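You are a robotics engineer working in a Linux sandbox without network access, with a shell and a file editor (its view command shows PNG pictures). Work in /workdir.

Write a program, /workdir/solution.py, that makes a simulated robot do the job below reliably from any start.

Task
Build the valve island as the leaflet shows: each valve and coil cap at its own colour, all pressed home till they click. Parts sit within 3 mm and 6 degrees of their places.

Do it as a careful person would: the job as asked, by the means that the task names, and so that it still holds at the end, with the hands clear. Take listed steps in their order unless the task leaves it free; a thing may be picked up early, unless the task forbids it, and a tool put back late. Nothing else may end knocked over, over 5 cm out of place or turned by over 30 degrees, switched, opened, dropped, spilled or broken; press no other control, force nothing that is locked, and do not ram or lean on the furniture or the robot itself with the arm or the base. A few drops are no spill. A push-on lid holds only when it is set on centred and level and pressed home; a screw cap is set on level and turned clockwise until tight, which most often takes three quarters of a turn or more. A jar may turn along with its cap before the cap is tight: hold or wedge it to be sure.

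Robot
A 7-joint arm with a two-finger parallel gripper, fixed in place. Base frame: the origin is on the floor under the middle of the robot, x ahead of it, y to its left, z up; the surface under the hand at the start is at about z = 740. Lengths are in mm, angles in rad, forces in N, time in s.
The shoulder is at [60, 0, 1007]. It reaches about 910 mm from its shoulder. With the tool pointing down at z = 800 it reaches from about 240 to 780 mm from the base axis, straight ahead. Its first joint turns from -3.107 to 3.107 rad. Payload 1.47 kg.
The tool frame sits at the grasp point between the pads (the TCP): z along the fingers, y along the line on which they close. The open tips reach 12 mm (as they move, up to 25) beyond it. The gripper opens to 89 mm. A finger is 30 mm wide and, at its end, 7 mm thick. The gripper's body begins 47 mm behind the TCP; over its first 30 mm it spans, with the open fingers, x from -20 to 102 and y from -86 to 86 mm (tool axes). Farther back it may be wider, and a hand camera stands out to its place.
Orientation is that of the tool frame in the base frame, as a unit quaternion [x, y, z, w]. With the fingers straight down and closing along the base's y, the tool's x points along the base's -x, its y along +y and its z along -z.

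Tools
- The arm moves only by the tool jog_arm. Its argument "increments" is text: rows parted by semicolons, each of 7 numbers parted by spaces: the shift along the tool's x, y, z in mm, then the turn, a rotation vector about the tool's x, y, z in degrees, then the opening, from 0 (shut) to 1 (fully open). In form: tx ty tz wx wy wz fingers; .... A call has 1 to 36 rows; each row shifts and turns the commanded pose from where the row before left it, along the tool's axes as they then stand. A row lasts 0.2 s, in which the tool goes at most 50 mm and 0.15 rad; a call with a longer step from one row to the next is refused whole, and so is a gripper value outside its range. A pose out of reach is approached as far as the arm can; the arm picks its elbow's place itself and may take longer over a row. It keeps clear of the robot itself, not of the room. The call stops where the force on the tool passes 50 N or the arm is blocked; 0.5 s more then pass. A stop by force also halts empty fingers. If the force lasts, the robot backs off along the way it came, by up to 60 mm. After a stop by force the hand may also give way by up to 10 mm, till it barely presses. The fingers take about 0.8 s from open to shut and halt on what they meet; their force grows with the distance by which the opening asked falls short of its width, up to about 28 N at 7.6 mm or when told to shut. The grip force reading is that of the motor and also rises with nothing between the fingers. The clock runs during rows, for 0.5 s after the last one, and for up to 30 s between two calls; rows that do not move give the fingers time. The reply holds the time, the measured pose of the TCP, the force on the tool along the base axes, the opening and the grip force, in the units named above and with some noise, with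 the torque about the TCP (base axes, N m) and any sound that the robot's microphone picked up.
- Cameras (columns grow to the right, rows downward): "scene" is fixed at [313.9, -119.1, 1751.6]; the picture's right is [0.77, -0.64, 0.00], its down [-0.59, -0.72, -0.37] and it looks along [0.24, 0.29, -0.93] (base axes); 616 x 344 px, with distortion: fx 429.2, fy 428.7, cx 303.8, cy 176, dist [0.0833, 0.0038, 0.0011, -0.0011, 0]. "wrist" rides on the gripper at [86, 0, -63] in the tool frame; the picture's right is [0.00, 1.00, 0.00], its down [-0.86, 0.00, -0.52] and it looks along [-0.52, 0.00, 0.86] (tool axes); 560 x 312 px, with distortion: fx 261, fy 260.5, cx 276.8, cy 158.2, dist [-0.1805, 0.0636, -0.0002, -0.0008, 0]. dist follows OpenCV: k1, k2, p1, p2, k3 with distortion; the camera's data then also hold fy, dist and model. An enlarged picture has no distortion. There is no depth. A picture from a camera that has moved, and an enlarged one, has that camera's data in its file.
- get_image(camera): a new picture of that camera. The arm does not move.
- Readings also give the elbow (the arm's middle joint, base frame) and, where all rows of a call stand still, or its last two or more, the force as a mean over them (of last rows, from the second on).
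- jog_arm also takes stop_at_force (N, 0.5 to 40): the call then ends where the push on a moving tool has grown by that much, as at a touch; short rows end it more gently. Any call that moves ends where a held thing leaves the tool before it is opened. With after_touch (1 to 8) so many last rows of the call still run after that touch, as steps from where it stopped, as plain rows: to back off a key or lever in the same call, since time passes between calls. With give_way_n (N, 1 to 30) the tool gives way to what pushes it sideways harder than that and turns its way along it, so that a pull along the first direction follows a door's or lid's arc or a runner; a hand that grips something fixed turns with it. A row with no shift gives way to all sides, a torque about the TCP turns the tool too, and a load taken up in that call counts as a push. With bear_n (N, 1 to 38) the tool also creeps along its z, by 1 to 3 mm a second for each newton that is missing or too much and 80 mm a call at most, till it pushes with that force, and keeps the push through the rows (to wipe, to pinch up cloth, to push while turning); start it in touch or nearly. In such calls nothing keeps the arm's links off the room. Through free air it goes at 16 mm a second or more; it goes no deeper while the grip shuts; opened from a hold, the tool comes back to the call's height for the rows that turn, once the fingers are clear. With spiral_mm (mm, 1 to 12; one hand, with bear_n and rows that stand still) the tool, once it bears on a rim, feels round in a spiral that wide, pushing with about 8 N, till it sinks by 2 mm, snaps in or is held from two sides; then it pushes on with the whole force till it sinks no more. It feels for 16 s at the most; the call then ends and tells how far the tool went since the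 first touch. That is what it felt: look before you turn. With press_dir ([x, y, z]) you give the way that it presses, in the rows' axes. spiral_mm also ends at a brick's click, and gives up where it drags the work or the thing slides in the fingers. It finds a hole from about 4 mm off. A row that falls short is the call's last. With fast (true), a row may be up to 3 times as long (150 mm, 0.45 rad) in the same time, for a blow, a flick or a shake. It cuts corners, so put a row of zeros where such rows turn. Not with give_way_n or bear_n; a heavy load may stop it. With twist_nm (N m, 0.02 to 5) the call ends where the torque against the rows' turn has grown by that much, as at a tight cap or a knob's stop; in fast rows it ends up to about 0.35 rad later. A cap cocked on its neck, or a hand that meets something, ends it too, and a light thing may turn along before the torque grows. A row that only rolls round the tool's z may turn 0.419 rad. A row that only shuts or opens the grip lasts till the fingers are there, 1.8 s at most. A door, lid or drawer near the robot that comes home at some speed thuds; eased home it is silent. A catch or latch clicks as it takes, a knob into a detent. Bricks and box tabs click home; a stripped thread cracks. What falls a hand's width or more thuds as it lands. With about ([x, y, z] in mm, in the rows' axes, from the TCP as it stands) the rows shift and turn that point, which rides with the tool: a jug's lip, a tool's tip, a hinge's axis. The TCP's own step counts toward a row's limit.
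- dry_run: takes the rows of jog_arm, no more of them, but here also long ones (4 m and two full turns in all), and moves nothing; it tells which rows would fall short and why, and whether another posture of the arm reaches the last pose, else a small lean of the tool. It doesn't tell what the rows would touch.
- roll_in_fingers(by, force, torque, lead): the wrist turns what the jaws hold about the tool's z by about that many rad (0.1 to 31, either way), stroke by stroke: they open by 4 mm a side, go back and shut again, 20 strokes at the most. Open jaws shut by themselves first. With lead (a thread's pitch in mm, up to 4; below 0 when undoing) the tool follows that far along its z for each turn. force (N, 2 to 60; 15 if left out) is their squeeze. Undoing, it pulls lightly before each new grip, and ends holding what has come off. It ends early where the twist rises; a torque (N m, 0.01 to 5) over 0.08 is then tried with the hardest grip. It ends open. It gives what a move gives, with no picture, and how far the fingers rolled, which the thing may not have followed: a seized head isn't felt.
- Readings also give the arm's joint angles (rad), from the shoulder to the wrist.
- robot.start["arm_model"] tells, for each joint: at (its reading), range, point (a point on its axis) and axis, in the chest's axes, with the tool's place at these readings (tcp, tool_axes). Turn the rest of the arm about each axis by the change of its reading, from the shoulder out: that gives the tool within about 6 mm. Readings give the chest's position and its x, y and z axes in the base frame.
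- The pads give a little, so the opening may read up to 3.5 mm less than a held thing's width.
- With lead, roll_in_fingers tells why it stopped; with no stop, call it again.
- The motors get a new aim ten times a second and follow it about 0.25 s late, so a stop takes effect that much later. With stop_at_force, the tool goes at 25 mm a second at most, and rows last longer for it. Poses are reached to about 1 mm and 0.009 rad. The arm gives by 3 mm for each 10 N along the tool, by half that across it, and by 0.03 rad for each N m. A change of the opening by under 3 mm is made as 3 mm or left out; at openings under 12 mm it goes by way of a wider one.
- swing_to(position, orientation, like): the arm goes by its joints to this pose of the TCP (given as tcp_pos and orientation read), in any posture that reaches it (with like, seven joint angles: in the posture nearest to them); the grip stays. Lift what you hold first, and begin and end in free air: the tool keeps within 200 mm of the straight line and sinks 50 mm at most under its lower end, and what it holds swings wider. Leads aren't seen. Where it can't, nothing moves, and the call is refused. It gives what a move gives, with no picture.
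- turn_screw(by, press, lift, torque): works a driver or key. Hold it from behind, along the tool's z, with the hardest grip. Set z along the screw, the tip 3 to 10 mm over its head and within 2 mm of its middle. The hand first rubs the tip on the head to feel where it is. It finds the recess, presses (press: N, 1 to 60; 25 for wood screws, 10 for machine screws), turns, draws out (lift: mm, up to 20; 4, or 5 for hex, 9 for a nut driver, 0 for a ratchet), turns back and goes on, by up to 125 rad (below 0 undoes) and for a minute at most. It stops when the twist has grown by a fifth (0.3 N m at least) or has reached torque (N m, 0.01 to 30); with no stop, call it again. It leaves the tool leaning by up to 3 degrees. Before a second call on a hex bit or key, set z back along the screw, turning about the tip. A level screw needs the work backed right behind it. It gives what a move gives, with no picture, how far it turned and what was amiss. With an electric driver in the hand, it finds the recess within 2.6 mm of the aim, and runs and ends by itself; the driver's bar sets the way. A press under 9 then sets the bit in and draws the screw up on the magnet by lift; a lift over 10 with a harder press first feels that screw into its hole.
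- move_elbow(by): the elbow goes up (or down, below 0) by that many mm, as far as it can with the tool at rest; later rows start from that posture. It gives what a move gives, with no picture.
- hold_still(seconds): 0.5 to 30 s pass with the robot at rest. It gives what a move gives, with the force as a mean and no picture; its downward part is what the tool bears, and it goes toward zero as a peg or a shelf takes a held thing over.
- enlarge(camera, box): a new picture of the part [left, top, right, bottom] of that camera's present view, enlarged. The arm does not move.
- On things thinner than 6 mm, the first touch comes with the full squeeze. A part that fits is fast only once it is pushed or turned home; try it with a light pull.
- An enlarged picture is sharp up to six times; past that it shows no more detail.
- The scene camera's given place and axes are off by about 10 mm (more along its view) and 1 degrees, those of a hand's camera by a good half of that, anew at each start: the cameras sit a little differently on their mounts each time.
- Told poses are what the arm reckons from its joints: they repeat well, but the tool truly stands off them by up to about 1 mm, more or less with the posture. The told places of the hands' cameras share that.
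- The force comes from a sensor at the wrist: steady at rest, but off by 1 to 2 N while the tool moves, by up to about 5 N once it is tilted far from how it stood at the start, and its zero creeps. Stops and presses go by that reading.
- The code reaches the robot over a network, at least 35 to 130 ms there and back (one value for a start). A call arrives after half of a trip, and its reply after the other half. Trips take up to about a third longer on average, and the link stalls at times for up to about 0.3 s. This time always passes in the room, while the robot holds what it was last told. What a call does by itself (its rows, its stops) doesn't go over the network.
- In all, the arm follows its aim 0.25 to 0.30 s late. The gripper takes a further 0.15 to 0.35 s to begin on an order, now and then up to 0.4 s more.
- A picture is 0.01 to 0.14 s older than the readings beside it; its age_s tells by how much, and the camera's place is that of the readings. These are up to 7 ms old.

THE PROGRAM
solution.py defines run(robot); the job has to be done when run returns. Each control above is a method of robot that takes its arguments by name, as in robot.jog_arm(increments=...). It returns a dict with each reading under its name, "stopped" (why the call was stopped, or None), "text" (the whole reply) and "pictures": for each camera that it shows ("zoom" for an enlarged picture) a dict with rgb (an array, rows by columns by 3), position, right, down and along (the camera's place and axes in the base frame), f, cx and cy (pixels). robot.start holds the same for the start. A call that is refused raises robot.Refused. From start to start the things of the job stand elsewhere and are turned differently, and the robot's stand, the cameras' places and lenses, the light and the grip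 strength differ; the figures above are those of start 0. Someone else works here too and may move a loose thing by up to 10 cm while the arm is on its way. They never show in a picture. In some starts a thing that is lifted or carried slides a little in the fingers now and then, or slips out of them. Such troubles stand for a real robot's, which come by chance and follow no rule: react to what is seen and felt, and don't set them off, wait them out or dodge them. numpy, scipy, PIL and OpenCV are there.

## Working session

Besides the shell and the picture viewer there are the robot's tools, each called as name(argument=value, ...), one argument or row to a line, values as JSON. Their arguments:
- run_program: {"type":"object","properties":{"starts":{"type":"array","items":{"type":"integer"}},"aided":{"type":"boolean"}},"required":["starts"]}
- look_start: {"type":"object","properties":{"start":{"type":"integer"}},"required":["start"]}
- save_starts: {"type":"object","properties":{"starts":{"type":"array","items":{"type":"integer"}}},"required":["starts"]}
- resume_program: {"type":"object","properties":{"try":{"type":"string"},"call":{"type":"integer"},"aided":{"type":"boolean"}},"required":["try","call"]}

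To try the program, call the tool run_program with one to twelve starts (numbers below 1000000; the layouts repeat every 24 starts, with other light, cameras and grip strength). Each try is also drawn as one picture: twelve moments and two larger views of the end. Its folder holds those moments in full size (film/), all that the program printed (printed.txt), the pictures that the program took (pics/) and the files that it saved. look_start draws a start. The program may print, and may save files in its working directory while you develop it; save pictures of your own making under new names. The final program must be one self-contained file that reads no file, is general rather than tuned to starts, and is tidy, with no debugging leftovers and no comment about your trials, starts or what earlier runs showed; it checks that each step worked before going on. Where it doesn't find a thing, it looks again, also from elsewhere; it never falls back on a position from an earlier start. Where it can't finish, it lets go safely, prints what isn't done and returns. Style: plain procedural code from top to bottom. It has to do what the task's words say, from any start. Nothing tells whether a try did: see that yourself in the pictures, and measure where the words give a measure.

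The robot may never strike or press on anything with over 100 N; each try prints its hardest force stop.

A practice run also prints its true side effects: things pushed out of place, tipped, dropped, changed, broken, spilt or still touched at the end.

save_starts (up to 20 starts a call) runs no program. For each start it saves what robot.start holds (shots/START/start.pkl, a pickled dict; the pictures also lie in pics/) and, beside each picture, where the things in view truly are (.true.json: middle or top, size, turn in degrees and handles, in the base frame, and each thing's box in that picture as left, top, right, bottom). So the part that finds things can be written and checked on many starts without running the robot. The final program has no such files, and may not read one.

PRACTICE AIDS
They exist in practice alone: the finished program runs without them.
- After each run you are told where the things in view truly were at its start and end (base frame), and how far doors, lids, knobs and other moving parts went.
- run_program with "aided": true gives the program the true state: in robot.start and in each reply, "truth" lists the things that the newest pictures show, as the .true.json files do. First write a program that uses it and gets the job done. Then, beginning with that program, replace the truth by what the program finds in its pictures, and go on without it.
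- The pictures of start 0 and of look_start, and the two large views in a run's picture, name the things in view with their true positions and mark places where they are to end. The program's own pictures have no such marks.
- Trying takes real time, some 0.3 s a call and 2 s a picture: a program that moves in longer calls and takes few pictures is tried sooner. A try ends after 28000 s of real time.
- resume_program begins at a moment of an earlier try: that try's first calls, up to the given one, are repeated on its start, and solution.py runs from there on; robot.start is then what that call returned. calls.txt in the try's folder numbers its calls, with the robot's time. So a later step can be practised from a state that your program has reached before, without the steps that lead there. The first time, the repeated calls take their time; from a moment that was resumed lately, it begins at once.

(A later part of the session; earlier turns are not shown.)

```bash
cd /workdir && cat src/55_table.py src/60_search.py src/70_plan.py
```

```text
# ---------------------------------------------------------------- the table, the boards and all that is foreign

def floor_plan(job, views, layer_of, height, cell):
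    """A layer of each view, as it falls on the map at this height over the table (nan: not in sight)."""
    cells = grid(*(np.arange(0, size, cell) for size in MAP_SIZE)) + MAP_CORNER
    points = carry(job.manifold, np.c_[cells, np.full(len(cells), height - MANIFOLD_HEIGHT)])
    plans = []
    for view in views:
        layer = np.where(view.materials == MATERIALS.index("hand"), np.nan, layer_of(view)).astype(np.float32)
        plans.append(sample(layer, project(view, points).reshape(*-(-MAP_SIZE // cell), 2), outside=np.nan))
    return np.array(plans)


def mean_of(plans):
    return np.nansum(plans, axis=0) / np.maximum(np.isfinite(plans).sum(0), 1)


def colour_balance(job, views):
    """The gains that give the table in front of the manifold its usual colour."""
    points = carry(job.manifold, grid(range(-120, 121, 10), range(-200, -60, 10), [-MANIFOLD_HEIGHT]))
    colours = np.concatenate([sample(view.rgb, project(view, points)[None])[0] for view in views]).astype(float)
    colours = colours[colours.min(1) > 45]
    return np.array(TABLE_COLOUR) / (np.median(colours / colours[:, 1:2], axis=0) * np.median(colours[:, 1]))


def likeliest(view, *materials):
    """Where one of these materials is what a picture most likely shows."""
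    return np.isin(likelihoods()[:FOREIGN].argmax(0), [MATERIALS.index(m) for m in materials]).take(view.bins)


def find_boards(job, views):
    """The boards' solids and poses: dark plates with table around them and white rails or pins on them."""
    cell, found = 3, []
    table, plate, white = (
        mean_of(floor_plan(job, views, lambda view: likeliest(view, *materials), height, cell)).astype(np.float32)
        for materials, height in ((["table"], 0), (["board"], 9), (["white", "steel", "alloy"], 18)))

    def matched(layer, bodies, angle):
        marks = [footprint(carry(pose(turn(Z, angle)), body) / cell + 55, (111, 111)) for body in bodies]
        return cv2.filter2D(layer, -1, np.mean([mark / mark.sum() for mark in marks], axis=0).astype(np.float32))

    angles = np.arange(0, 360, 3)
    outline = grid((-76, 76), (-122, 122), [0])
    beside = [grid((side * 79, side * 100), (-122, 122), [0]) for side in (-1, 1)]
    plates = np.tile([matched(0.5 * (plate - table), [outline], a) + matched(table, beside, a) for a in angles[:60]], (2, 1, 1))
    boards = board_solids()
    scores = plates + [[matched(white, [body.corners for body in solids[1:]], a) for a in angles] for solids in boards]
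    while scores.max() > 1.1:
        board, k, *place = np.unravel_index(scores.argmax(), scores.shape)
        rough = job.manifold @ pose(turn(Z, angles[k]), (*np.array(place) * cell + MAP_CORNER, -MANIFOLD_HEIGHT))
        level = np.diag([1, 1, 1e7, 1e11, 1e11, 1])
        found.append((boards[board], fit_edges(shape(boards[board], 4), rough, views, (6, 5, 4, 3, 3, 2), level)))
        scores[board] = scores[..., np.linalg.norm(np.indices(table.shape).T - place, axis=2).T * cell < 140] = 0
    return found


def foreign_ground(job, views):
    """The map's cells under large things that are not of this kit, such as a wall or the leaflet.

    A cell that no picture shows counts like the nearest one that does.
    """
    plans = floor_plan(job, views, lambda view: likeliest(view, "table"), 0, 1)
    unseen = ndimage.maximum_filter(np.isnan(plans).all(0), 15)
    nearest = ndimage.distance_transform_edt(unseen, return_distances=False, return_indices=True)
    covered = ndimage.binary_fill_holes(ndimage.median_filter(~(plans > 0.9).any(0), 5))[tuple(nearest)]
    own = ndimage.maximum_filter(height_map(job, job.fixtures) > -MANIFOLD_HEIGHT, 9)
    return ndimage.grey_opening(ndimage.grey_closing(covered & ~own, 9), 65)


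def map_table(job, views):
    """Finds the boards and what is foreign, and notes their heights."""
    job.fixtures, job.foreign = [(manifold_solids(), job.manifold)], np.zeros(MAP_SIZE, bool)
    for view in views:
        imagine(job, view, [])
    job.fixtures += find_boards(job, views)
    job.foreign = foreign_ground(job, views)
    heights = height_map(job, job.fixtures)
    job.ground = as_room(job, [ndimage.grey_opening(heights, 25)])
    job.standing = np.where(ndimage.maximum_filter(job.foreign, 5), np.float32(SKY), heights)


# ---------------------------------------------------------------- finding the parts

DIRECTIONS = unit(np.random.default_rng(0).normal(size=(300, 3)))
CUBE_TURNS = Rotation.create_group("O").as_matrix()


def make_kind(name, solids, core, lookalikes, **handling):
    """A kind of part. Its core is the solid that catches the eye; turned by a lookalike, it looks much the same."""
    form = shape(solids, 1.0)
    rough = shape(solids, form.radius / 13)
    faces, middle = rough.faces, (solids[core].corners.min(0) + solids[core].corners.max(0)) / 2
    shown = [faces.area * np.maximum(0, faces.normal @ d) * ~hidden(solids, faces.at, 1e4 * d) for d in DIRECTIONS]
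    kind = Bag(name=name, solids=solids, form=form, rough=rough, shown=np.array(shown, np.float32), middle=middle,
               core=solids[core], hull=form.corners[ConvexHull(form.corners).vertices],
               lookalikes=pose(lookalikes, middle - lookalikes @ middle), **handling,
               materials=np.array([MATERIALS.index(body.material) for body in solids])[faces.solid])
    kind.grips = make_grips(kind)
    return kind


def make_kinds():
    """Twins are turns that change nothing. A rest is the direction that points down when the part lies still on the
    table, the risk that it topples, and the directions from which it falls into that rest."""
    def twins(count):
        return pose(turn(Z, np.arange(count) * 360 / count))

    def tipped(degrees, toward):
        return toward * np.sin(np.radians(degrees)) - Z * np.cos(np.radians(degrees))

    every_way = [X, -X, Y, -Y, Z, -Z]
    rolls = np.concatenate([turn(X, flip) @ turn(Z, np.arange(0, 60, 15)) for flip in (0, 180)])
    tumbles = np.concatenate([turn(X, np.arange(0, 360, 90)), turn(Y, np.array([90, 270]))])
    kinds = [make_kind("coil", coil_solids(), 0, CUBE_TURNS, closing_axes=every_way, twins=twins(1), lead=35,
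                       rests=[(down, 0, []) for down in (-Z, X, -X, -Y)]),
             make_kind("elbow", elbow_solids(), 2, CUBE_TURNS, closing_axes=every_way, twins=twins(1), lead=9,
                       rests=[(-Z, 2, [])] + [(tipped(93, side), 0, [tipped(115, side)]) for side in (X, -X)]),
             make_kind("silencer", silencer_solids(), 2, rolls, closing_axes=[*heading(np.arange(0, 60, 10)), Z, -Z], twins=twins(6), lead=9,
                       rests=[(-Z, 1.5, []), (tipped(94, X), 0, [])])]
    for colour in STATIONS:
        kinds += [make_kind(f"{colour} valve", valve_solids(colour), 0, CUBE_TURNS, closing_axes=every_way,
                            twins=twins(1), lead=9, rests=[(-Z, 1.5, [])] + [(down, 0, []) for down in every_way[:4]]),
                  make_kind(f"{colour} cap", cap_solids(colour), 0, tumbles, closing_axes=[X, Z, -Z], twins=twins(12),
                            lead=9, rests=[(-Z, 0, [tipped(30, Y)]), (Y, 0.5, [tipped(105, Y)])])]
    return {kind.name: kind for kind in kinds}


def pixel_indices(view, x, y, z):
    """Indices into the flat picture for points in the camera's frame, and which of the points are in sight."""
    height, width = view.bins.shape
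    scale = np.float32(view.f) / np.maximum(z, 1)
    u = np.clip(x * scale + np.float32(view.centre[0] + 0.5), 0, width - 1).astype(np.int32)
    v = np.clip(y * scale + np.float32(view.centre[1] + 0.5), 0, height - 1).astype(np.int32)
    where = v * width + u
    return where, view.nearness.take(where) * (np.maximum(z, 4) - 2) < 1


def rough_scores(kind, poses, views):
    """How well the colours of a part in each of many poses explain the views."""
    points = np.c_[kind.rough.faces.at, np.ones(len(kind.materials))].T.astype(np.float32)
    total = np.zeros(len(poses))
    for view in views:
        to_camera = inverse(view.pose) @ poses
        shown = kind.shown[((inverse(to_camera)[:, :3, 3] - kind.middle) @ DIRECTIONS.T).argmax(1)]
        where, visible = pixel_indices(view, *np.swapaxes(to_camera[:, :3], 0, 1).astype(np.float32) @ points)
        total += (shown * visible * gain(view, kind.materials, where)).sum(1)
    return total


def raised(job, kind, poses):
    """Poses lifted out of the table and the plates on it, where they sink in."""
    without_pegs = np.maximum(kind.hull, [-np.inf, -np.inf, 0])
    return shifted(poses, np.maximum(0, intrusion(job.ground, poses, without_pegs, 0) - 1)[:, None] * Z)


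def climb(job, kind, poses, views, steps):
    """Improves poses by random trials of a falling size (in mm), and thins them out. The best comes first."""
    for step, keep in steps:
        shifts, twists = job.random.normal(size=(2, len(poses) * 24, 3)) * step * job.random.random((2, len(poses) * 24, 1))
        turns = Rotation.from_rotvec(twists / kind.form.radius * 1.5).as_matrix()
        moves = pose(turns, kind.middle - turns @ kind.middle + shifts).reshape(len(poses), -1, 4, 4)
        moves[:, 0] = np.eye(4)
        trials = raised(job, kind, (poses[:, None] @ moves).reshape(-1, 4, 4)).reshape(moves.shape)
        scores = rough_scores(kind, trials.reshape(-1, 4, 4), views).reshape(len(poses), -1)
        order = np.argsort(-scores.max(1))[:keep]
        poses = trials[order, scores.argmax(1)[order]]
    return poses


def judge(kind, placed, views):
    """How well a pose explains the views: a score to rank poses by, and the shares of colours and edges that fit."""
    area = fitting = colour_score = length = matched = 0.0
    for view in views:
        scale = np.linalg.norm(view.pose[:3, 3] - carry(placed, kind.middle)) / view.f
        nearness, materials = view.nearness / np.float32(1.004), np.full(view.bins.shape, -1, np.int8)
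        paint(view, kind.solids, placed, nearness, materials)
        where = np.flatnonzero(materials >= 0)
        gains = gain(view, materials.take(where).astype(int), where) * scale ** 2
        area, fitting, colour_score = area + len(where) * scale ** 2, fitting + (gains > 0).sum() * scale ** 2, colour_score + gains.sum()
        k = seen_edges(kind.form, placed, view)
        if len(k):
            m = edge_matches(kind.form, placed, view, k, max(3, int(1.5 / scale)))
            length, matched = length + m.length.sum() * scale, matched + m.length @ m.merit * scale
    return Bag(pose=placed, score=colour_score + 8 * (matched - 0.35 * length), area=area,
               colours=fitting / max(area, 1), edges=matched / max(length, 1))


def settle(job, kind, placed, views):
    """The best fit among a pose and those that look like it."""
    rivals = climb(job, kind, placed @ kind.lookalikes, views, [(3, 24), (3, 16), (2, 12), (2, 8), (1, 8), (1, 6)])
    fitted = np.array([fit_edges(kind.form, p, views, (3, 2.5, 2, 1.5, 1.2, 1)) for p in [placed, *rivals]])
    fits = [judge(kind, p, views) for p in raised(job, kind, fitted)]
    return max(fits, key=lambda fit: fit.score)


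def fit_at(job, kind, point, views):
    """The best fit of a part whose core lies near a point."""
    turns = Rotation.random(2000, job.random).as_matrix()
    poses = raised(job, kind, pose(turns, point - turns @ kind.middle))
    poses = poses[np.argsort(-rough_scores(kind, poses, views))[:40]]
    best = climb(job, kind, poses, views, [(6, 40), (6, 30), (5, 20), (4, 14), (4, 10), (3, 6), (3, 4), (2, 3), (2, 2), (1, 1)])
    return settle(job, kind, best[0], views)


def likely_places(kind, views, points, count):
    """Those of the points where most of the views show a patch of the colour of a part's core."""
    size = np.sort(np.ptp(kind.core.corners, axis=0))[1]
    total, seen = np.zeros((2, len(points)))
    for view in views:
        everywhere = np.arange(view.bins.size).reshape(view.bins.shape)
        patches = np.maximum(gain(view, MATERIALS.index(kind.core.material), everywhere), -0.5)
        width = int(0.7 * size * view.f / np.linalg.norm(view.pose[:3, 3] - points, axis=1).min()) | 1
        patches = cv2.blur(cv2.blur(patches, (width,) * 2), (width,) * 2)
        where, visible = pixel_indices(view, *carry(inverse(view.pose), points).T)
        total, seen = total + visible * patches.take(where), seen + visible
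    merit, places = total / (seen + 1), []
    while len(places) < count and merit.max() > 0.1:
        if places and merit.max() < 0.4 * top:
            break
        top = top if places else merit.max()
        places.append(points[merit.argmax()])
        merit[np.linalg.norm((points - places[-1])[:, :2], axis=1) < 25] = 0
    return places


def best_views(views, point, count=5):
    """Views that show a point well, each from another place."""
    chosen = []
    for view in sorted(views, key=lambda v: np.abs(project(v, point) / v.bins.shape[::-1] - 0.5).max()):
        apart = all(np.linalg.norm(view.pose[:3, 3] - other.pose[:3, 3]) > 10 for other in chosen)
        if apart and in_sight(view, point[None])[0]:
            chosen.append(view)
    return sorted(chosen, key=lambda v: np.linalg.norm(v.pose[:3, 3] - point) / v.f)[:count]


def convincing(fit):
    return bool(fit.area > 150 and fit.colours > 0.55 and fit.edges > 0.3)


def search_points(job):
    """Points over all the free table, where the middle of a loose part may be."""
    cells = grid(*(range(0, size, 4) for size in MAP_SIZE)).astype(int)
    cells = cells[(job.standing[tuple(cells.T)] < SKY) & (np.abs(cells[:, 0] + MAP_CORNER[0]) < 470)]
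    ground = job.ground.layers[0][tuple(cells.T)]
    return np.concatenate([carry(job.manifold, np.c_[cells + MAP_CORNER, ground + rise]) for rise in (8, 16, 26)])


def find_missing(job, views, points):
    """Looks in the views for each part whose place is not known."""
    for view in views:
        imagine(job, view, placed_parts(job))
    for part in sorted(job.parts, key=lambda part: -part.kind.form.radius):
        if part.pose is None and part is not job.held:
            fits = []
            for place in likely_places(part.kind, views, points, 3):
                chosen = best_views(views, place)
                if chosen:
                    fit = fit_at(job, part.kind, place, chosen)
                    fits += [(fit.score / (len(chosen) + 0.5), fit)] * convincing(fit)
                    fit.views = chosen
            if fits:
                part.fit = max(fits, key=lambda entry: entry[0])[1]
                part.pose = part.fit.pose
                for view in views:
                    add_to(view, [(part.kind.solids, part.pose)])


# ---------------------------------------------------------------- ways to grip a part

def make_grips(kind):
    """Tool poses in a part's frame at which both pads lie well on it, with the cost of an unsure hold."""
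    step, found = kind.form.radius / 9, []
    for axis in kind.closing_axes:
        plane = frame_along(axis, X if axis[2] else Z)
        cells = grid(range(-70, 71), range(-70, 71), [0]) @ plane.T
        enter, leave = np.swapaxes([ray_span(body, cells, axis) for body in kind.solids], 0, 1)
        low, high = np.where(enter < leave, enter, np.inf).min(0), np.where(enter < leave, leave, -np.inf).max(0)
        cells, low, high = cells[low < high], low[low < high], high[low < high]
        for angle in range(0, 360 // len(kind.twins) if axis[2] else 360, 15):
            forward = turn(axis, angle) @ plane[:, 0]
            rotation = frame_along(forward, np.cross(axis, forward))
            x, _, z = (cells @ rotation).T
            sides = np.arange(-20, 21) * step + kind.middle @ rotation[:, 0]
            tips = np.arange(z.min() + 3, min(z.min() + 62, z.max() + 6), step)
            side, tip = grid(sides[(sides > x.min() - 12) & (sides < x.max() + 12)], tips).T
            inset = np.minimum(15 - np.abs(x - side[:, None]), tip[:, None] - z)
            top, bottom = np.where(inset > -1.5, high, -99).max(1), np.where(inset > -1.5, low, 99).min(1)
            patch = (inset > 0.5) & (tip[:, None] - z < 36) & (high > top[:, None] - 0.6) & (low < bottom[:, None] + 0.6)
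            k = np.flatnonzero((patch.sum(1) >= 16) & (top - bottom > 11) & (top - bottom < 60))
            shares, width = patch[k] / patch[k].sum(1, keepdims=True), (top - bottom)[k]
            centre = shares @ cells
            spread = np.sqrt(shares @ (cells ** 2).sum(1) - (centre ** 2).sum(1))
            lever = np.linalg.norm(np.cross(centre - kind.middle, axis), axis=1)
            places = np.c_[side[k], (top + bottom)[k] / 2, tip[k] - tip_reach(width)] @ rotation.T
            found.append((pose(rotation, places), width, np.full(len(k), len(found)), 4 / spread + kind.form.radius ** 2 / 7000 * (lever / spread) ** 2,
                          0.3 * np.linalg.norm(centre[:, :2], axis=1) / spread))
    tool, width, family, hold_cost, press_cost = map(np.concatenate, zip(*found))
    return Bag(tool=tool, width=width, family=family, hold_cost=hold_cost, press_cost=press_cost)


def openings_for(kind, placed, tools, widths):
    """How far the fingers have to be open to pass a part on their way straight down to these tool poses."""
    points = np.concatenate([kind.form.corners[::2], kind.rough.faces.at[::2]])
    points = (carry(placed, points) - np.array([0, 5, 11, 19, 30])[:, None, None] * Z).reshape(-1, 3)
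    x, y, z = np.swapaxes(inverse(tools)[:, :3], 0, 1).astype(np.float32) @ np.c_[points, np.ones(len(points))].T.astype(np.float32)
    between = (np.abs(x) < 16.5) & (z < tip_reach(widths)[:, None] + 1.5)
    return np.maximum(widths, 2 * (np.abs(y) * between).max(1)) + 7


def crowding(room, tools, shut, opened):
    """The cost of bringing the hand this close to the things around it (inf: it would touch them)."""
    hand, costs = hand_shape(shut, opened), np.full(len(tools), np.inf)
    k = np.flatnonzero(intrusion(room, tools, hand.points[::9], hand.levels[::9]) < 0)
    k = k[intrusion(room, tools[k], hand.points, hand.levels) < 0]
    costs[k] = 0.15 * np.clip(intrusion(room, tools[k], hand.points[hand.levels == TIGHT], ROOMY), 0, 8)
    return costs


def grip_options(job, room, kind, grips, placed):
    """For each grip on a part at a pose: its cost (inf: impossible), the part's best twin pose and the opening."""
    twins = placed @ kind.twins
    tools = (twins[:, None] @ grips.tool).reshape(-1, 4, 4)
    widths, families = np.tile(grips.width, len(twins)), (grips.family + 1000 * np.arange(len(twins))[:, None]).ravel()
    lean, roll = np.degrees(np.arccos(-tools[:, 2, 2].clip(-1, 1))), np.degrees(np.arcsin(np.abs(tools[:, 2, 1]).clip(0, 1)))
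    costs, openings = np.full(len(tools), np.inf), np.zeros(len(tools))
    k = np.flatnonzero((lean < 64) & (roll < 45))
    k = k[intrusion(room, tools[k], grid((-14, 14), (0,), (20,)), BARE) < 30]
    openings[k] = np.ceil(openings_for(kind, placed, tools[k], widths[k]) / 2) * 2
    k = k[openings[k] < FULL_GAP]
    gaps = np.c_[widths[k] // 3 * 3, openings[k]]
    for gap in np.unique(gaps, axis=0):
        same = k[(gaps == gap).all(1)]
        costs[same] = crowding(room, tools[same], *gap) + (lean[same] / 55) ** 2 + (roll[same] / 25) ** 2
    for failed in job.failures:
        costs += 2 * np.exp(-(((tools - failed)[:, :3] * [3, 3, 3, 0.06]) ** 2).sum((1, 2)))
    k = np.argsort(costs)[:np.isfinite(costs).sum()]
    _, first, family = np.unique(families[k], return_index=True, return_inverse=True)
    if len(k):
        low_and_high = np.concatenate([tools[k[first]], shifted(tools[k[first]], 90 * Z)])
        costs[k] += postures(job, room, low_and_high)[1].reshape(2, -1).max(0)[family]
    costs = costs.reshape(len(twins), -1)
    best = costs.argmin(0)
    return Bag(cost=costs.min(0), pose=twins[best], opening=openings.reshape(costs.shape)[best, np.arange(len(best))])


# ---------------------------------------------------------------- planning the way to the seat

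def free_spot(job, room):
    """A pose on the table in front of the manifold, far from all things."""
    free = ndimage.distance_transform_edt(room.layers[BARE][::4, ::4] < 1 - MANIFOLD_HEIGHT) * 4
    x, y = np.indices(free.shape) * 4 + MAP_CORNER[:, None, None]
    merit = np.where(y > -230, np.minimum(free, 110) - 0.1 * np.hypot(x, y + 170), -np.inf)
    return job.manifold @ pose(place=(x.flat[merit.argmax()], y.flat[merit.argmax()], -MANIFOLD_HEIGHT))


def lying_on(spot, kind, down, drop):
    """A part's pose over a spot, with a direction of its own pointing down."""
    rotation = frame_along(-down, np.eye(3)[np.abs(down).argmin()]).T
    return spot @ pose(rotation, -rotation @ kind.middle * [1, 1, 0] + Z * (drop + (kind.hull @ unit(down)).max()))


def stopovers(job, room, kind):
    """The ways to set a part down on the table, with the options for letting go and for taking it up again."""
    stops, centre = [], free_spot(job, room)
    for spot in centre @ pose(turn(Z, np.arange(0, 360, 90))):
        for down, risk, releases in kind.rests:
            take = grip_options(job, room, kind, kind.grips, lying_on(spot, kind, down, 0))
            stops.append(Bag(put=take, take=take, risk=risk))
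            for tilted in releases:
                put = grip_options(job, room, kind, kind.grips, lying_on(spot, kind, tilted, 2.5))
                stops.append(Bag(put=put, take=take, risk=risk + 0.7))
    return stops


def plan_move(job, part, to_seat=True):
    """The next transfer on a part's cheapest way to its seat: straight there, or to the table for another grip."""
    kind, grips = part.kind, part.kind.grips
    room = room_of(job, placed_parts(job, without=part))
    take = grip_options(job, room, kind, grips, part.pose)
    seat = grip_options(job, room, kind, grips, part.seat)
    if np.isinf(take.cost.min()):
        return None
    finish = seat.cost + grips.press_cost + grips.hold_cost
    ways, targets = [finish if to_seat else np.full(len(finish), np.inf)], [seat]
    if (take.cost + ways[0]).min() > finish.min() + 4.5:
        stops, onward = stopovers(job, room, kind), finish
        for _ in range(4):
            rests = [min((stop.take.cost + onward).min(), np.inf if to_seat else 50) for stop in stops]
            via = [stop.put.cost + grips.hold_cost + 2 + stop.risk + rest for stop, rest in zip(stops, rests)]
            onward = np.min([finish, *via], axis=0)
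        ways, targets = ways + via, targets + [stop.put for stop in stops]
    totals = take.cost + np.array(ways)
    way, k = np.unravel_index(totals.argmin(), totals.shape)
    if np.isinf(totals.min()):
        return None
    return Bag(cost=totals.min(), start=take.pose[k], opening=take.opening[k], grip=grips.tool[k], width=grips.width[k],
               target=targets[way].pose[k], to_seat=way == 0)
```

```bash
cd /workdir && cat src/80_handle.py src/90_main.py dev_main.py; cat build.sh lg.sh R.py
```

```text
# ---------------------------------------------------------------- looking at parts

def refresh(job):
    job.room = room_of(job, placed_parts(job))


def survey(job, views):
    """Finds all loose parts anew in these pictures of the work place."""
    for part in job.parts:
        part.pose = part.pose if part.home else None
    find_missing(job, views, search_points(job))
    refresh(job)
    DEBUG('survey', job)


def survey_again(job):
    set_gap(job, FULL_GAP)
    shift = job.random.uniform(-35, 35, 3)
    survey(job, [develop(job, view) for _ in stations_over(job, shift) for view in quarters(job)])


def views_around(job, part):
    """Close pictures of a part from three sides, as far apart as the arm and the things around allow."""
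    point = carry(part.pose, part.kind.form.middle)
    lean, bearing, roll = grid((20, 35, 48), np.arange(0, 360, 30) + job.random.uniform(0, 30), (0, 90, 180, 270)).T
    sights = unit(heading(bearing) * np.tan(np.radians(lean))[:, None] + Z)
    goals = poses_to_look(job, point + 280 * sights, point, bearing + roll)
    others = room_of(job, placed_parts(job, without=part))
    blocked = intrusion(others, pose(frame_along(sights, X), point), np.arange(18, 280, 4)[:, None] * Z, BARE) > 0
    joints, costs = postures(job, job.room, goals)
    costs += 1.5 * blocked + np.where(intrusion(job.room, goals, outline_points(job), SWING) < 0, 0, np.inf)
    views, apart = [], np.full(len(goals), 0.6)
    for _ in range(8):
        k = np.argmax(2.5 * apart - costs - 0.2 * np.abs(joints - job.joints).max(1))
        if len(views) == 3 or np.isinf(costs[k]):
            break
        costs[k] = np.inf
        with suppress(Stuck):
            travel(job, goals[k], joints[k])
            views.append(develop(job, photograph_of(job, point, part.kind.form.radius + 14)))
            imagine(job, views[-1], placed_parts(job, without=part))
            apart = np.minimum(apart if len(views) > 1 else 1.1, np.linalg.norm(sights - sights[k], axis=1))
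    return views


def inspect(job, part):
    """Measures a part's pose from close by; it is None if the part is no longer there."""
    kind, views = part.kind, views_around(job, part)
    if len(views) < 2:
        raise Stuck("the camera cannot get a good look")
    fits = [settle(job, kind, part.pose, views), fit_at(job, kind, carry(part.pose, kind.middle), views)]
    best = max(fits, key=lambda fit: fit.score)
    DEBUG('inspect', job, part, views, best)
    part.pose = best.pose if convincing(best) else None
    if part.pose is not None and len(kind.twins) == 12:
        part.pose = pose(frame_along(part.pose[:3, 2], np.cross(Z, part.pose[:3, 2])), part.pose[:3, 3])
    refresh(job)


def glance(job, part, placed, loose):
    """A part's pose as one picture from the hand's place shows it, or None if it doesn't show it there.

    One picture tells little of depth, so the pose stays close to the given one unless the part has clearly moved.
    Then it is fitted with the stiffness given as loose.
    """
    kind = part.kind
    view = develop(job, photograph_of(job, carry(placed, kind.form.middle), kind.form.radius + 6))
    imagine(job, view, placed_parts(job, without=part))
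    near = judge(kind, fit_edges(kind.form, placed, [view], (1.5, 1.2, 1, 0.8), np.diag([8] * 3 + [2e4] * 3)), [view])
    far = judge(kind, fit_edges(kind.form, placed, [view], (7, 5, 4, 3, 2, 1.5, 1.2, 1, 0.8), loose), [view])
    best = far if far.edges > near.edges + 0.06 and far.score > near.score else near
    DEBUG('glance', job, part, [view], best, placed, near, far)
    return best.pose if best.colours > 0.5 and best.edges > 0.25 else None


# ---------------------------------------------------------------- taking and leaving parts

def way_out(job, tool):
    """The two poses by which the hand rises into free air: straight up, then off a wall if need be."""
    inward = unit((carry(job.manifold, [0, -200, 0]) - tool[:3, 3]) * [1, 1, 0])
    steps = np.r_[grid((0, 15, 30), range(0, 200, 5)), [[60, 100]]]
    poses = shifted(tool, steps @ [inward, Z])
    k = np.append(intrusion(job.room, poses[:-1], outline_points(job), SWING) < -2, True).argmax()
    return shifted(tool, steps[k, 1] * Z), poses[k]


def move_gently(job, goal, guard=6):
    if np.abs(goal - job.aim).max() > 0.01 and not glide(job, goal, guard):
        raise Stuck("the hand met something on its way")


def come_over(job, tool, height):
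    """Brings the hand to a height over a tool pose."""
    (joints,), (cost,) = postures(job, job.room, tool[None])
    if np.isinf(cost):
        raise Stuck("the pose is out of reach")
    above, entry = way_out(job, shifted(tool, height * Z))
    travel(job, entry, joints)
    move_gently(job, above)
    move_gently(job, shifted(tool, height * Z))


def rise(job):
    for goal in way_out(job, job.aim):
        move_gently(job, goal, guard=15)


def height_over(job, tool):
    return job.tool[2, 3] - tool[2, 3]


def still_held(job):
    return job.held is not None and job.gap > 6


def take(job, part, move):
    """Grips a part and lifts it."""
    set_gap(job, move.opening)
    job.attempt = move.start @ move.grip
    come_over(job, job.attempt, 22)
    seen = glance(job, part, move.start, np.diag([1] * 3 + [1e3] * 3))
    if seen is None or np.linalg.norm(carry(seen, part.kind.middle) - carry(move.start, part.kind.middle)) > 4:
        raise Stuck("the part is not where it was")
    tool = shifted(job.attempt, (carry(seen, part.kind.middle) - carry(move.start, part.kind.middle)) * [1, 1, 0])
    move_gently(job, shifted(tool, 20 * Z))
    if not (glide(job, shifted(tool, 6 * Z), guard=4, row=3) and glide(job, tool, guard=3, row=1.5)):
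        DEBUG('touched at', height_over(job, tool))
        if height_over(job, tool) > 2.5:
            raise Stuck("the fingers met something")
        glide(job, shifted(job.aim, 0.7 * Z))
    slack = step_between(tool, job.tool) * [1, 0, 1, 0, 1, 0]
    set_gap(job, 0)
    DEBUG('grip', job, part, move, slack)
    if not -5 < job.gap - move.width < 2.5:
        set_gap(job, move.opening)
        raise Stuck("the fingers did not close on the part as they should")
    job.held, job.in_hand, job.release_gap, part.pose = part, inverse(nudged(move.grip, slack)), move.opening, None
    job.last_seen = seen
    refresh(job)
    rise(job)


def look_in_hand(job):
    """Measures how the part sits in the fingers; it can only have slid along the pads."""
    axis = job.in_hand[1, :3]
    along = np.outer(axis, axis)
    stiffness = np.block([[0.3 * np.eye(3) + 50 * along, 0 * along], [0 * along, 100 * np.eye(3) + 2e4 * (np.eye(3) - along)]])
    seen = glance(job, job.held, job.tool @ job.in_hand, stiffness)
    if seen is None:
        raise Stuck("the part has shifted in the fingers")
    job.in_hand = inverse(job.tool) @ seen


def carry_over(job, target, height):
    """Brings the held part to a height over a pose, and gives the tool pose that puts it there."""
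    job.attempt = target @ inverse(job.in_hand)
    come_over(job, job.attempt, height + 12)
    look_in_hand(job)
    kind, tool = job.held.kind, target @ inverse(job.in_hand)
    width = np.array([job.gap + 2])
    job.release_gap = min(FULL_GAP, np.ceil(openings_for(kind, target, tool[None], width)[0] / 2) * 2)
    hand = hand_shape(width[0] // 3 * 3, job.release_gap)
    if intrusion(job.room, tool[None], hand.points, BARE)[0] > 2:
        raise Stuck("the part has slid too far in the fingers")
    move_gently(job, shifted(tool, height * Z))
    return tool


def let_go(job):
    """Opens the fingers and rises."""
    part = job.held
    set_gap(job, job.release_gap)
    part.pose, job.held = job.tool @ job.in_hand, None
    refresh(job)
    rise(job)


def set_down(job, target):
    tool = carry_over(job, target, 5)
    glide(job, shifted(tool, -7 * Z), guard=2.5, row=1)
    DEBUG('set down at', height_over(job, tool))
    let_go(job)


def set_aside(job):
    """Sets the held part down on a free spot of the table, however it sits in the fingers."""
    spot = free_spot(job, job.room)[:3, 3]
    goals = pose(frame_along(-Z, heading(np.arange(0, 360, 45))), spot + Z * tip_reach(job.gap))
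    come_over(job, goals[postures(job, job.room, goals)[1].argmin()], 70)
    glide(job, shifted(job.aim, -72 * Z), guard=3, row=2)
    job.release_gap = min(FULL_GAP, job.gap + 25)
    let_go(job)


# ---------------------------------------------------------------- seating parts

def bear_down(job, force, feel):
    """Presses straight down; with feel, the hand first feels round for the hole."""
    options = {"spiral_mm": 4} if feel else {}
    jog(job, np.zeros((3 if feel else 10, 6)), bear_n=force, press_dir=(-job.tool[2, :3]).round(4).tolist(), **options)
    job.aim = job.tool


def insert(job, target):
    """Lowers the held part into its seat and presses it there."""
    part, clicks = job.held, job.clicks
    tool = carry_over(job, target, part.kind.lead + 3)
    for _ in range(3):
        glide(job, shifted(tool, -2 * Z), guard=3.5, row=2)
        before = height_over(job, tool)
        DEBUG('lowered', job, tool)
        if job.clicks > clicks or before < 3:
            break
        bear_down(job, 16, feel=True)
        DEBUG('pressed', job, tool)
        if part.kind.lead < 20 or height_over(job, tool) > before - 2:
            break
    for force in (24, 32) if part.kind.lead < 20 else (12,):
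        if job.clicks == clicks and height_over(job, tool) < part.kind.lead - 2:
            bear_down(job, force, feel=False)
            DEBUG('pressed', job, tool)
    part.clicked = job.clicks > clicks
    if not part.clicked and height_over(job, tool) > part.kind.lead - 2:
        raise Stuck("the part did not go into its seat")
    let_go(job)


def press_home(job, part):
    """Presses on a part's top with the shut fingertips."""
    clicks, corners = job.clicks, part.kind.form.corners
    top = corners[corners[:, 2] > corners[:, 2].max() - 0.2].mean(0)
    goals = pose(frame_along(-Z, heading(np.arange(0, 360, 30))), carry(part.seat, top) + Z * tip_reach(0))
    others = room_of(job, placed_parts(job, without=part))
    costs = postures(job, others, goals)[1] + crowding(others, goals, 0, 0)
    if np.isinf(costs.min()):
        raise Stuck("there is no room to press")
    set_gap(job, 0)
    come_over(job, goals[costs.argmin()], 14)
    glide(job, shifted(job.aim, -30 * Z), guard=38, row=1)
    part.clicked = job.clicks > clicks
    DEBUG('top press', job, goals[costs.argmin()])
    rise(job)


def misfit(part):
    """How far a part is from its seat: to the side and upward in mm, and in degrees."""
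    offsets = inverse(part.seat) @ part.pose @ part.kind.twins
    angle = np.degrees(Rotation.from_matrix(offsets[:, :3, :3]).magnitude().min())
    if len(part.kind.twins) == 12:
        angle = np.degrees(np.arccos(min(offsets[0, 2, 2], 1)))
    shift = carry(offsets[0], part.kind.middle) - part.kind.middle
    return np.hypot(*shift[:2]), shift[2], angle


# ---------------------------------------------------------------- the job

def list_parts(job):
    """The parts with their seats, in the leaflet's order."""
    kinds, stations = make_kinds(), STATIONS.items()
    seats = ([(f"{colour} valve", (x, 0, 0)) for colour, x in stations] + [("coil", (x, 10, 28)) for _, x in stations]
             + [(f"{colour} cap", (x, 10, 54)) for colour, x in stations]
             + [("silencer", (108, 17, 0)), ("silencer", (108, -17, 0)), ("elbow", (-112, 0, 0))])
    return [Bag(kind=kinds[name], seat=job.manifold @ pose(place=place), pose=None, home=False, clicked=False)
            for name, place in seats]


def transfer(job, part, move):
    DEBUG('move', job, part, move)
    take(job, part, move)
    if move.to_seat:
        insert(job, move.target)
    else:
        set_down(job, move.target)


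def recover(job):
    """Gets the hand empty and into free air, and notes the pose that failed."""
    if job.attempt is not None:
        job.failures.append(job.attempt)
    if not still_held(job):
        job.held = None
    with suppress(Stuck):
        rise(job)
    if job.held is not None:
        set_aside(job)


def advance(job, part):
    """One step that brings a part nearer to being home."""
    job.attempt = None
    DEBUG('state', job)
    if part.pose is not None:
        inspect(job, part)
    if part.pose is None:
        return survey_again(job)
    aside, above, angle = misfit(part)
    DEBUG('misfit', aside, above, angle, part.clicked)
    if aside < 2 and above < 2 and angle < (8 if part.clicked else 3.5) and (part.clicked or part.kind.lead > 20):
        part.home = True
    elif aside < 3 and above < 10 and angle < 8 and part.kind.lead < 20:
        press_home(job, part)
    else:
        move = plan_move(job, part)
        if move is None:
            raise Stuck("no grip leads to the seat")
        transfer(job, part, move)


def assemble(job):
    for part in job.parts:
        for _ in range(0 if part.home else 7):
            try:
                advance(job, part)
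            except Stuck as trouble:
                print(f"{part.kind.name}: {trouble}")
                recover(job)
                if 'no grip' in str(trouble) or 'good look' in str(trouble): break
            if part.home:
                break


def set_up(robot):
    job = begin(robot)
    find_manifold(job)
    views = first_look(job)
    job.balance = colour_balance(job, views)
    map_table(job, [develop(job, view) for view in views])
    job.parts = list_parts(job)
    survey(job, views)
    return job

import pickle, time, traceback, copy
LOG = open('log.txt', 'w'); REC = []; SPY = [None]; T0 = time.time()
def tname(n): return {'coil':'solenoid coil','elbow':'inlet elbow','silencer':'bronze silencer'}.get(n,n.replace(' cap',' coil cap'))
def vs(kind, P):
    T = [t for t in SPY[0].truth if t['name'] == tname(kind.name)]
    if P is None or not T: return ''
    c = carry(P, kind.middle if kind.name == 'coil' else kind.form.middle); t = min(T, key=lambda t: np.linalg.norm(c - t['centre']))
    return f"err{(c - t['centre']).round(1)} tilt {np.degrees(np.arccos(P[2,2].clip(-1,1))):.0f}/{t['tilt']} yaw {bearing_of(P[:3,0]):.0f}/{t['yaw']:.0f}"
def short(r): return ' ; '.join(l for l in r['text'].split('\n') if not l.startswith(('clock','tcp_pos','orient','contact_f','mean f','torque','finger_','joint','elbow','chest')))[:200]
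def leanof(T): return round(float(np.degrees(np.arccos(-T[2,2].clip(-1,1)))))
def deg(s): return np.r_[s[:3], np.degrees(s[3:])].round(1)
def DEBUG(tag, *a):
    np.set_printoptions(suppress=True, linewidth=200)
    if tag == 'cal': return
    if tag == 'state':
        job = a[0]; st = {k: v for k, v in vars(job).items() if k not in ('robot', 'parts', 'room', 'cal', 'reply', 'standing', 'ground', 'foreign', 'fixtures')}
        REC.append(Bag(tag=tag, call=SPY[0].n, job=copy.deepcopy(st), parts=[{k: v for k, v in vars(p).items() if k not in ('kind', 'fit')} for p in job.parts])); return
    if tag == 'survey':
        job = a[0]; s = 'missing ' + str([p.kind.name for p in job.parts if p.pose is None])
        REC.append(Bag(tag=tag, call=SPY[0].n, manifold=job.manifold, fixtures=job.fixtures, foreign=np.packbits(job.foreign), balance=job.balance, arm=job.arm, lens=job.lens, parts=[(p.kind.name, p.pose) for p in job.parts]))
    elif tag in ('inspect', 'glance'):
        job, part, views, best = a[:4]
        s = f'{part.kind.name} n{len(views)} c{best.colours:.2f} e{best.edges:.2f} {vs(part.kind, best.pose)}'
        if tag == 'glance': s += f' near {a[5].edges:.2f} far {a[6].edges:.2f} moved {deg(step_between(job.tool, best.pose @ inverse(a[4]) @ job.tool))}' + (' FAR' if best is a[6] else '')
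        REC.append(Bag(tag=tag, call=SPY[0].n, name=part.kind.name, pose=best.pose, before=a[4] if a[4:] else part.pose, truth=list(SPY[0].truth), index=[p is part for p in job.parts].index(True), parts=[(p.kind.name, p.pose) for p in job.parts], held=job.held is not None,
                       views=[Bag(png=cv2.imencode('.jpg', v.rgb[..., ::-1], [1, 97, cv2.IMWRITE_JPEG_SAMPLING_FACTOR, cv2.IMWRITE_JPEG_SAMPLING_FACTOR_444])[1], f=v.f, centre=v.centre, pose=v.pose, tool=v.tool, gap=v.gap) for v in views]))
    elif tag == 'move':
        job, part, m = a; s = f'{part.kind.name} cost {m.cost:.1f} axis {m.grip[:3,1].round(1)} lean {leanof(m.start@m.grip)}/{leanof(m.target@m.grip)} w{m.width:.1f} open {m.opening} seat {m.to_seat} at {carry(inverse(job.manifold), m.start[:3,3]).round()}'
        REC.append(Bag(tag=tag, call=SPY[0].n, name=part.kind.name, move=m))
    elif tag == 'grip':
        job, part, m, slack = a; s = f'gap {job.gap} for {m.width:.1f} slack {deg(slack)} F{job.reply["contact_force"]}'
    elif tag in ('lowered', 'pressed', 'top press'):
        job, tool = a; s = f'{(job.manifold[:3,:3].T @ (job.tool[:3,3] - tool[:3,3])).round(1)} F{job.reply["contact_force"]} gap {job.gap} {short(job.reply)}'
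    else: s = ' '.join(str(np.round(x, 1) if isinstance(x, (float, np.ndarray)) else x) for x in a)
    LOG.write(f'[{SPY[0].n} {time.time()-T0:.0f}s] {tag}: {s}\n'); LOG.flush()
_print = print
def print(*a): _print(*a); DEBUG('PRINT', *a)
class Spy:
    def __init__(s, r): s.r = r; s.truth = []; s.n = 0
    def __getattr__(s, n):
        a = getattr(s.r, n)
        if n in ('start', 'Refused'): return a
        def f(**k):
            out = a(**k); s.n += 1
            t = out.get('truth')
            if t and n == 'enlarge': s.truth = t['things'] if isinstance(t, dict) else t
            if n != 'enlarge' and (out.get('stopped') or 'heard' in out['text']): DEBUG('  reply', n, out.get('contact_force'), short(out))
            return out
        return f
def restore(robot):
    old = pickle.load(open(f'/workdir/runs/{RESUME[0]}/rec.pkl', 'rb'))
    S = [e for e in old if e.tag == 'survey'][0]; st = [e for e in old if e.tag == 'state' and e.call == RESUME[1]][0]; REC.append(S)
    job = Bag(robot=robot, **st.job); robot.n = RESUME[1]; job.fixtures = S.fixtures
    job.foreign = np.unpackbits(S.foreign)[:np.prod(MAP_SIZE)].reshape(MAP_SIZE).astype(bool)
    h = height_map(job, job.fixtures); job.ground = as_room(job, [ndimage.grey_opening(h, 25)]); job.standing = np.where(ndimage.maximum_filter(job.foreign, 5), np.float32(SKY), h)
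    job.parts = list_parts(job)
    for p, q in zip(job.parts, st.parts): vars(p).update(q)
    refresh(job)
    return job
_run = globals().get('run')
def run(robot):
    SPY[0] = robot = Spy(robot)
    try:
        if 'arm_model' not in robot.start:
            job = restore(robot); globals().get('experiment', assemble)(job)
        elif _run: _run(robot)
        else:
            job = set_up(robot); assemble(job)
            print('not done:', [p.kind.name for p in job.parts if not p.home])
    except Exception:
        print(traceback.format_exc())
    pickle.dump(REC, open('rec.pkl', 'wb'))
#!/bin/bash
# build.sh [try call [experiment file]]
cd /workdir; cat src/[0-9]*.py dev_main.py $3 > solution.py; [ -n "$1" ] && echo "RESUME = ('$1', $2)" >> solution.py; python3 -c "import ast;ast.parse(open('solution.py').read())"; wc -l solution.py
#!/bin/bash
# lg.sh run [pattern] : compact log
sed -e 's/stopped in row \([0-9]*\): the force on the tool changed by as much as was asked.*/TOUCH\1/; s/; the commanded pose.*//; s/the tool went since the first touch: /went/; s/stopped in row [0-9]*: it sank and bears again, or is held from two sides/SANK/; s/ [0-9]*s\]/]/; s/  reply: jog_arm//; s/  */ /g' runs/$1/log.txt | grep -v "^\[[0-9]*\] \[.*TOUCH[0-9]*$" | cut -c1-200
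from L import *
import os
_K=[]
def kinds():
    if not _K: _K.append(make_kinds())
    return _K[0]
def rundir(r): return sorted(glob.glob(f'/workdir/runs/{int(r):03d}_start*'))[0] if '_' not in str(r) else f'/workdir/runs/{r}'
def rec(r):
    Rr=pickle.load(open(rundir(r)+'/rec.pkl','rb'))
    for e in Rr:
        for v in getattr(e,'views',[]): v.rgb=np.ascontiguousarray(cv2.imdecode(v.png,1)[...,::-1])
    return Rr
def jobof(Rr,e=None):
    S=[x for x in Rr if x.tag=='survey'][0]
    job=Bag(manifold=S.manifold,fixtures=S.fixtures,foreign=np.unpackbits(S.foreign)[:np.prod(MAP_SIZE)].reshape(MAP_SIZE).astype(bool),balance=S.balance,arm=S.arm,lens=S.lens,random=np.random.default_rng(0),failures=[],held=None,gap=60)
    h=height_map(job,job.fixtures); job.ground=as_room(job,[ndimage.grey_opening(h,25)]); job.standing=np.where(ndimage.maximum_filter(job.foreign,5),np.float32(SKY),h)
    job.parts=list_parts(job) if 0 else [Bag(kind=kinds()[n],pose=p,home=False,seat=job.manifold@pose(place=q)) for (n,p),q in zip((e or S).parts,SEATS)]
    return job
SEATS=[(x,0,0) for x in STATIONS.values()]+[(x,10,28) for x in STATIONS.values()]+[(x,10,54) for x in STATIONS.values()]+[(108,17,0),(108,-17,0),(-112,0,0)]
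def ready(job,e):
    part=job.parts[e.index]
    for v in e.views: imagine(job,develop(job,v),placed_parts(job,without=part))
    return part
def show(Rr,calls,out='v/a.png',cols=4,scale=1.0,lines=True):
    ims=[]
    for e in Rr:
        if e.call in calls and hasattr(e,'views'):
            job=jobof(Rr,e); part=ready(job,e)
            for v in e.views:
                im=draw(part.kind.form,e.pose,v,scale=1.4) if lines else cv2.resize((255*(v.rgb[:,:,::-1]/255.)**.75).astype(np.uint8),None,fx=1.4,fy=1.4)
                w=im.shape[1]; h=im.shape[0]; im=np.ascontiguousarray(im[:,(w-int(h*1.15))//2:(w+int(h*1.15))//2]); cv2.putText(im,f'{e.call} {e.tag}',(4,16),0,.55,(255,255,255)); ims.append(im)
    mont(ims,cols,out,scale)
def state(Rr,call):
    st=[e for e in Rr if e.tag=='state' and e.call<=call][-1]
    job=jobof(Rr); vars(job).update(st.job)
    for p,q in zip(job.parts,st.parts): vars(p).update(q)
    refresh(job); return job
if __name__=='__main__':
    show(rec(sys.argv[1]),[int(c) for c in sys.argv[2:] if c!='n'],lines='n' not in sys.argv)
```

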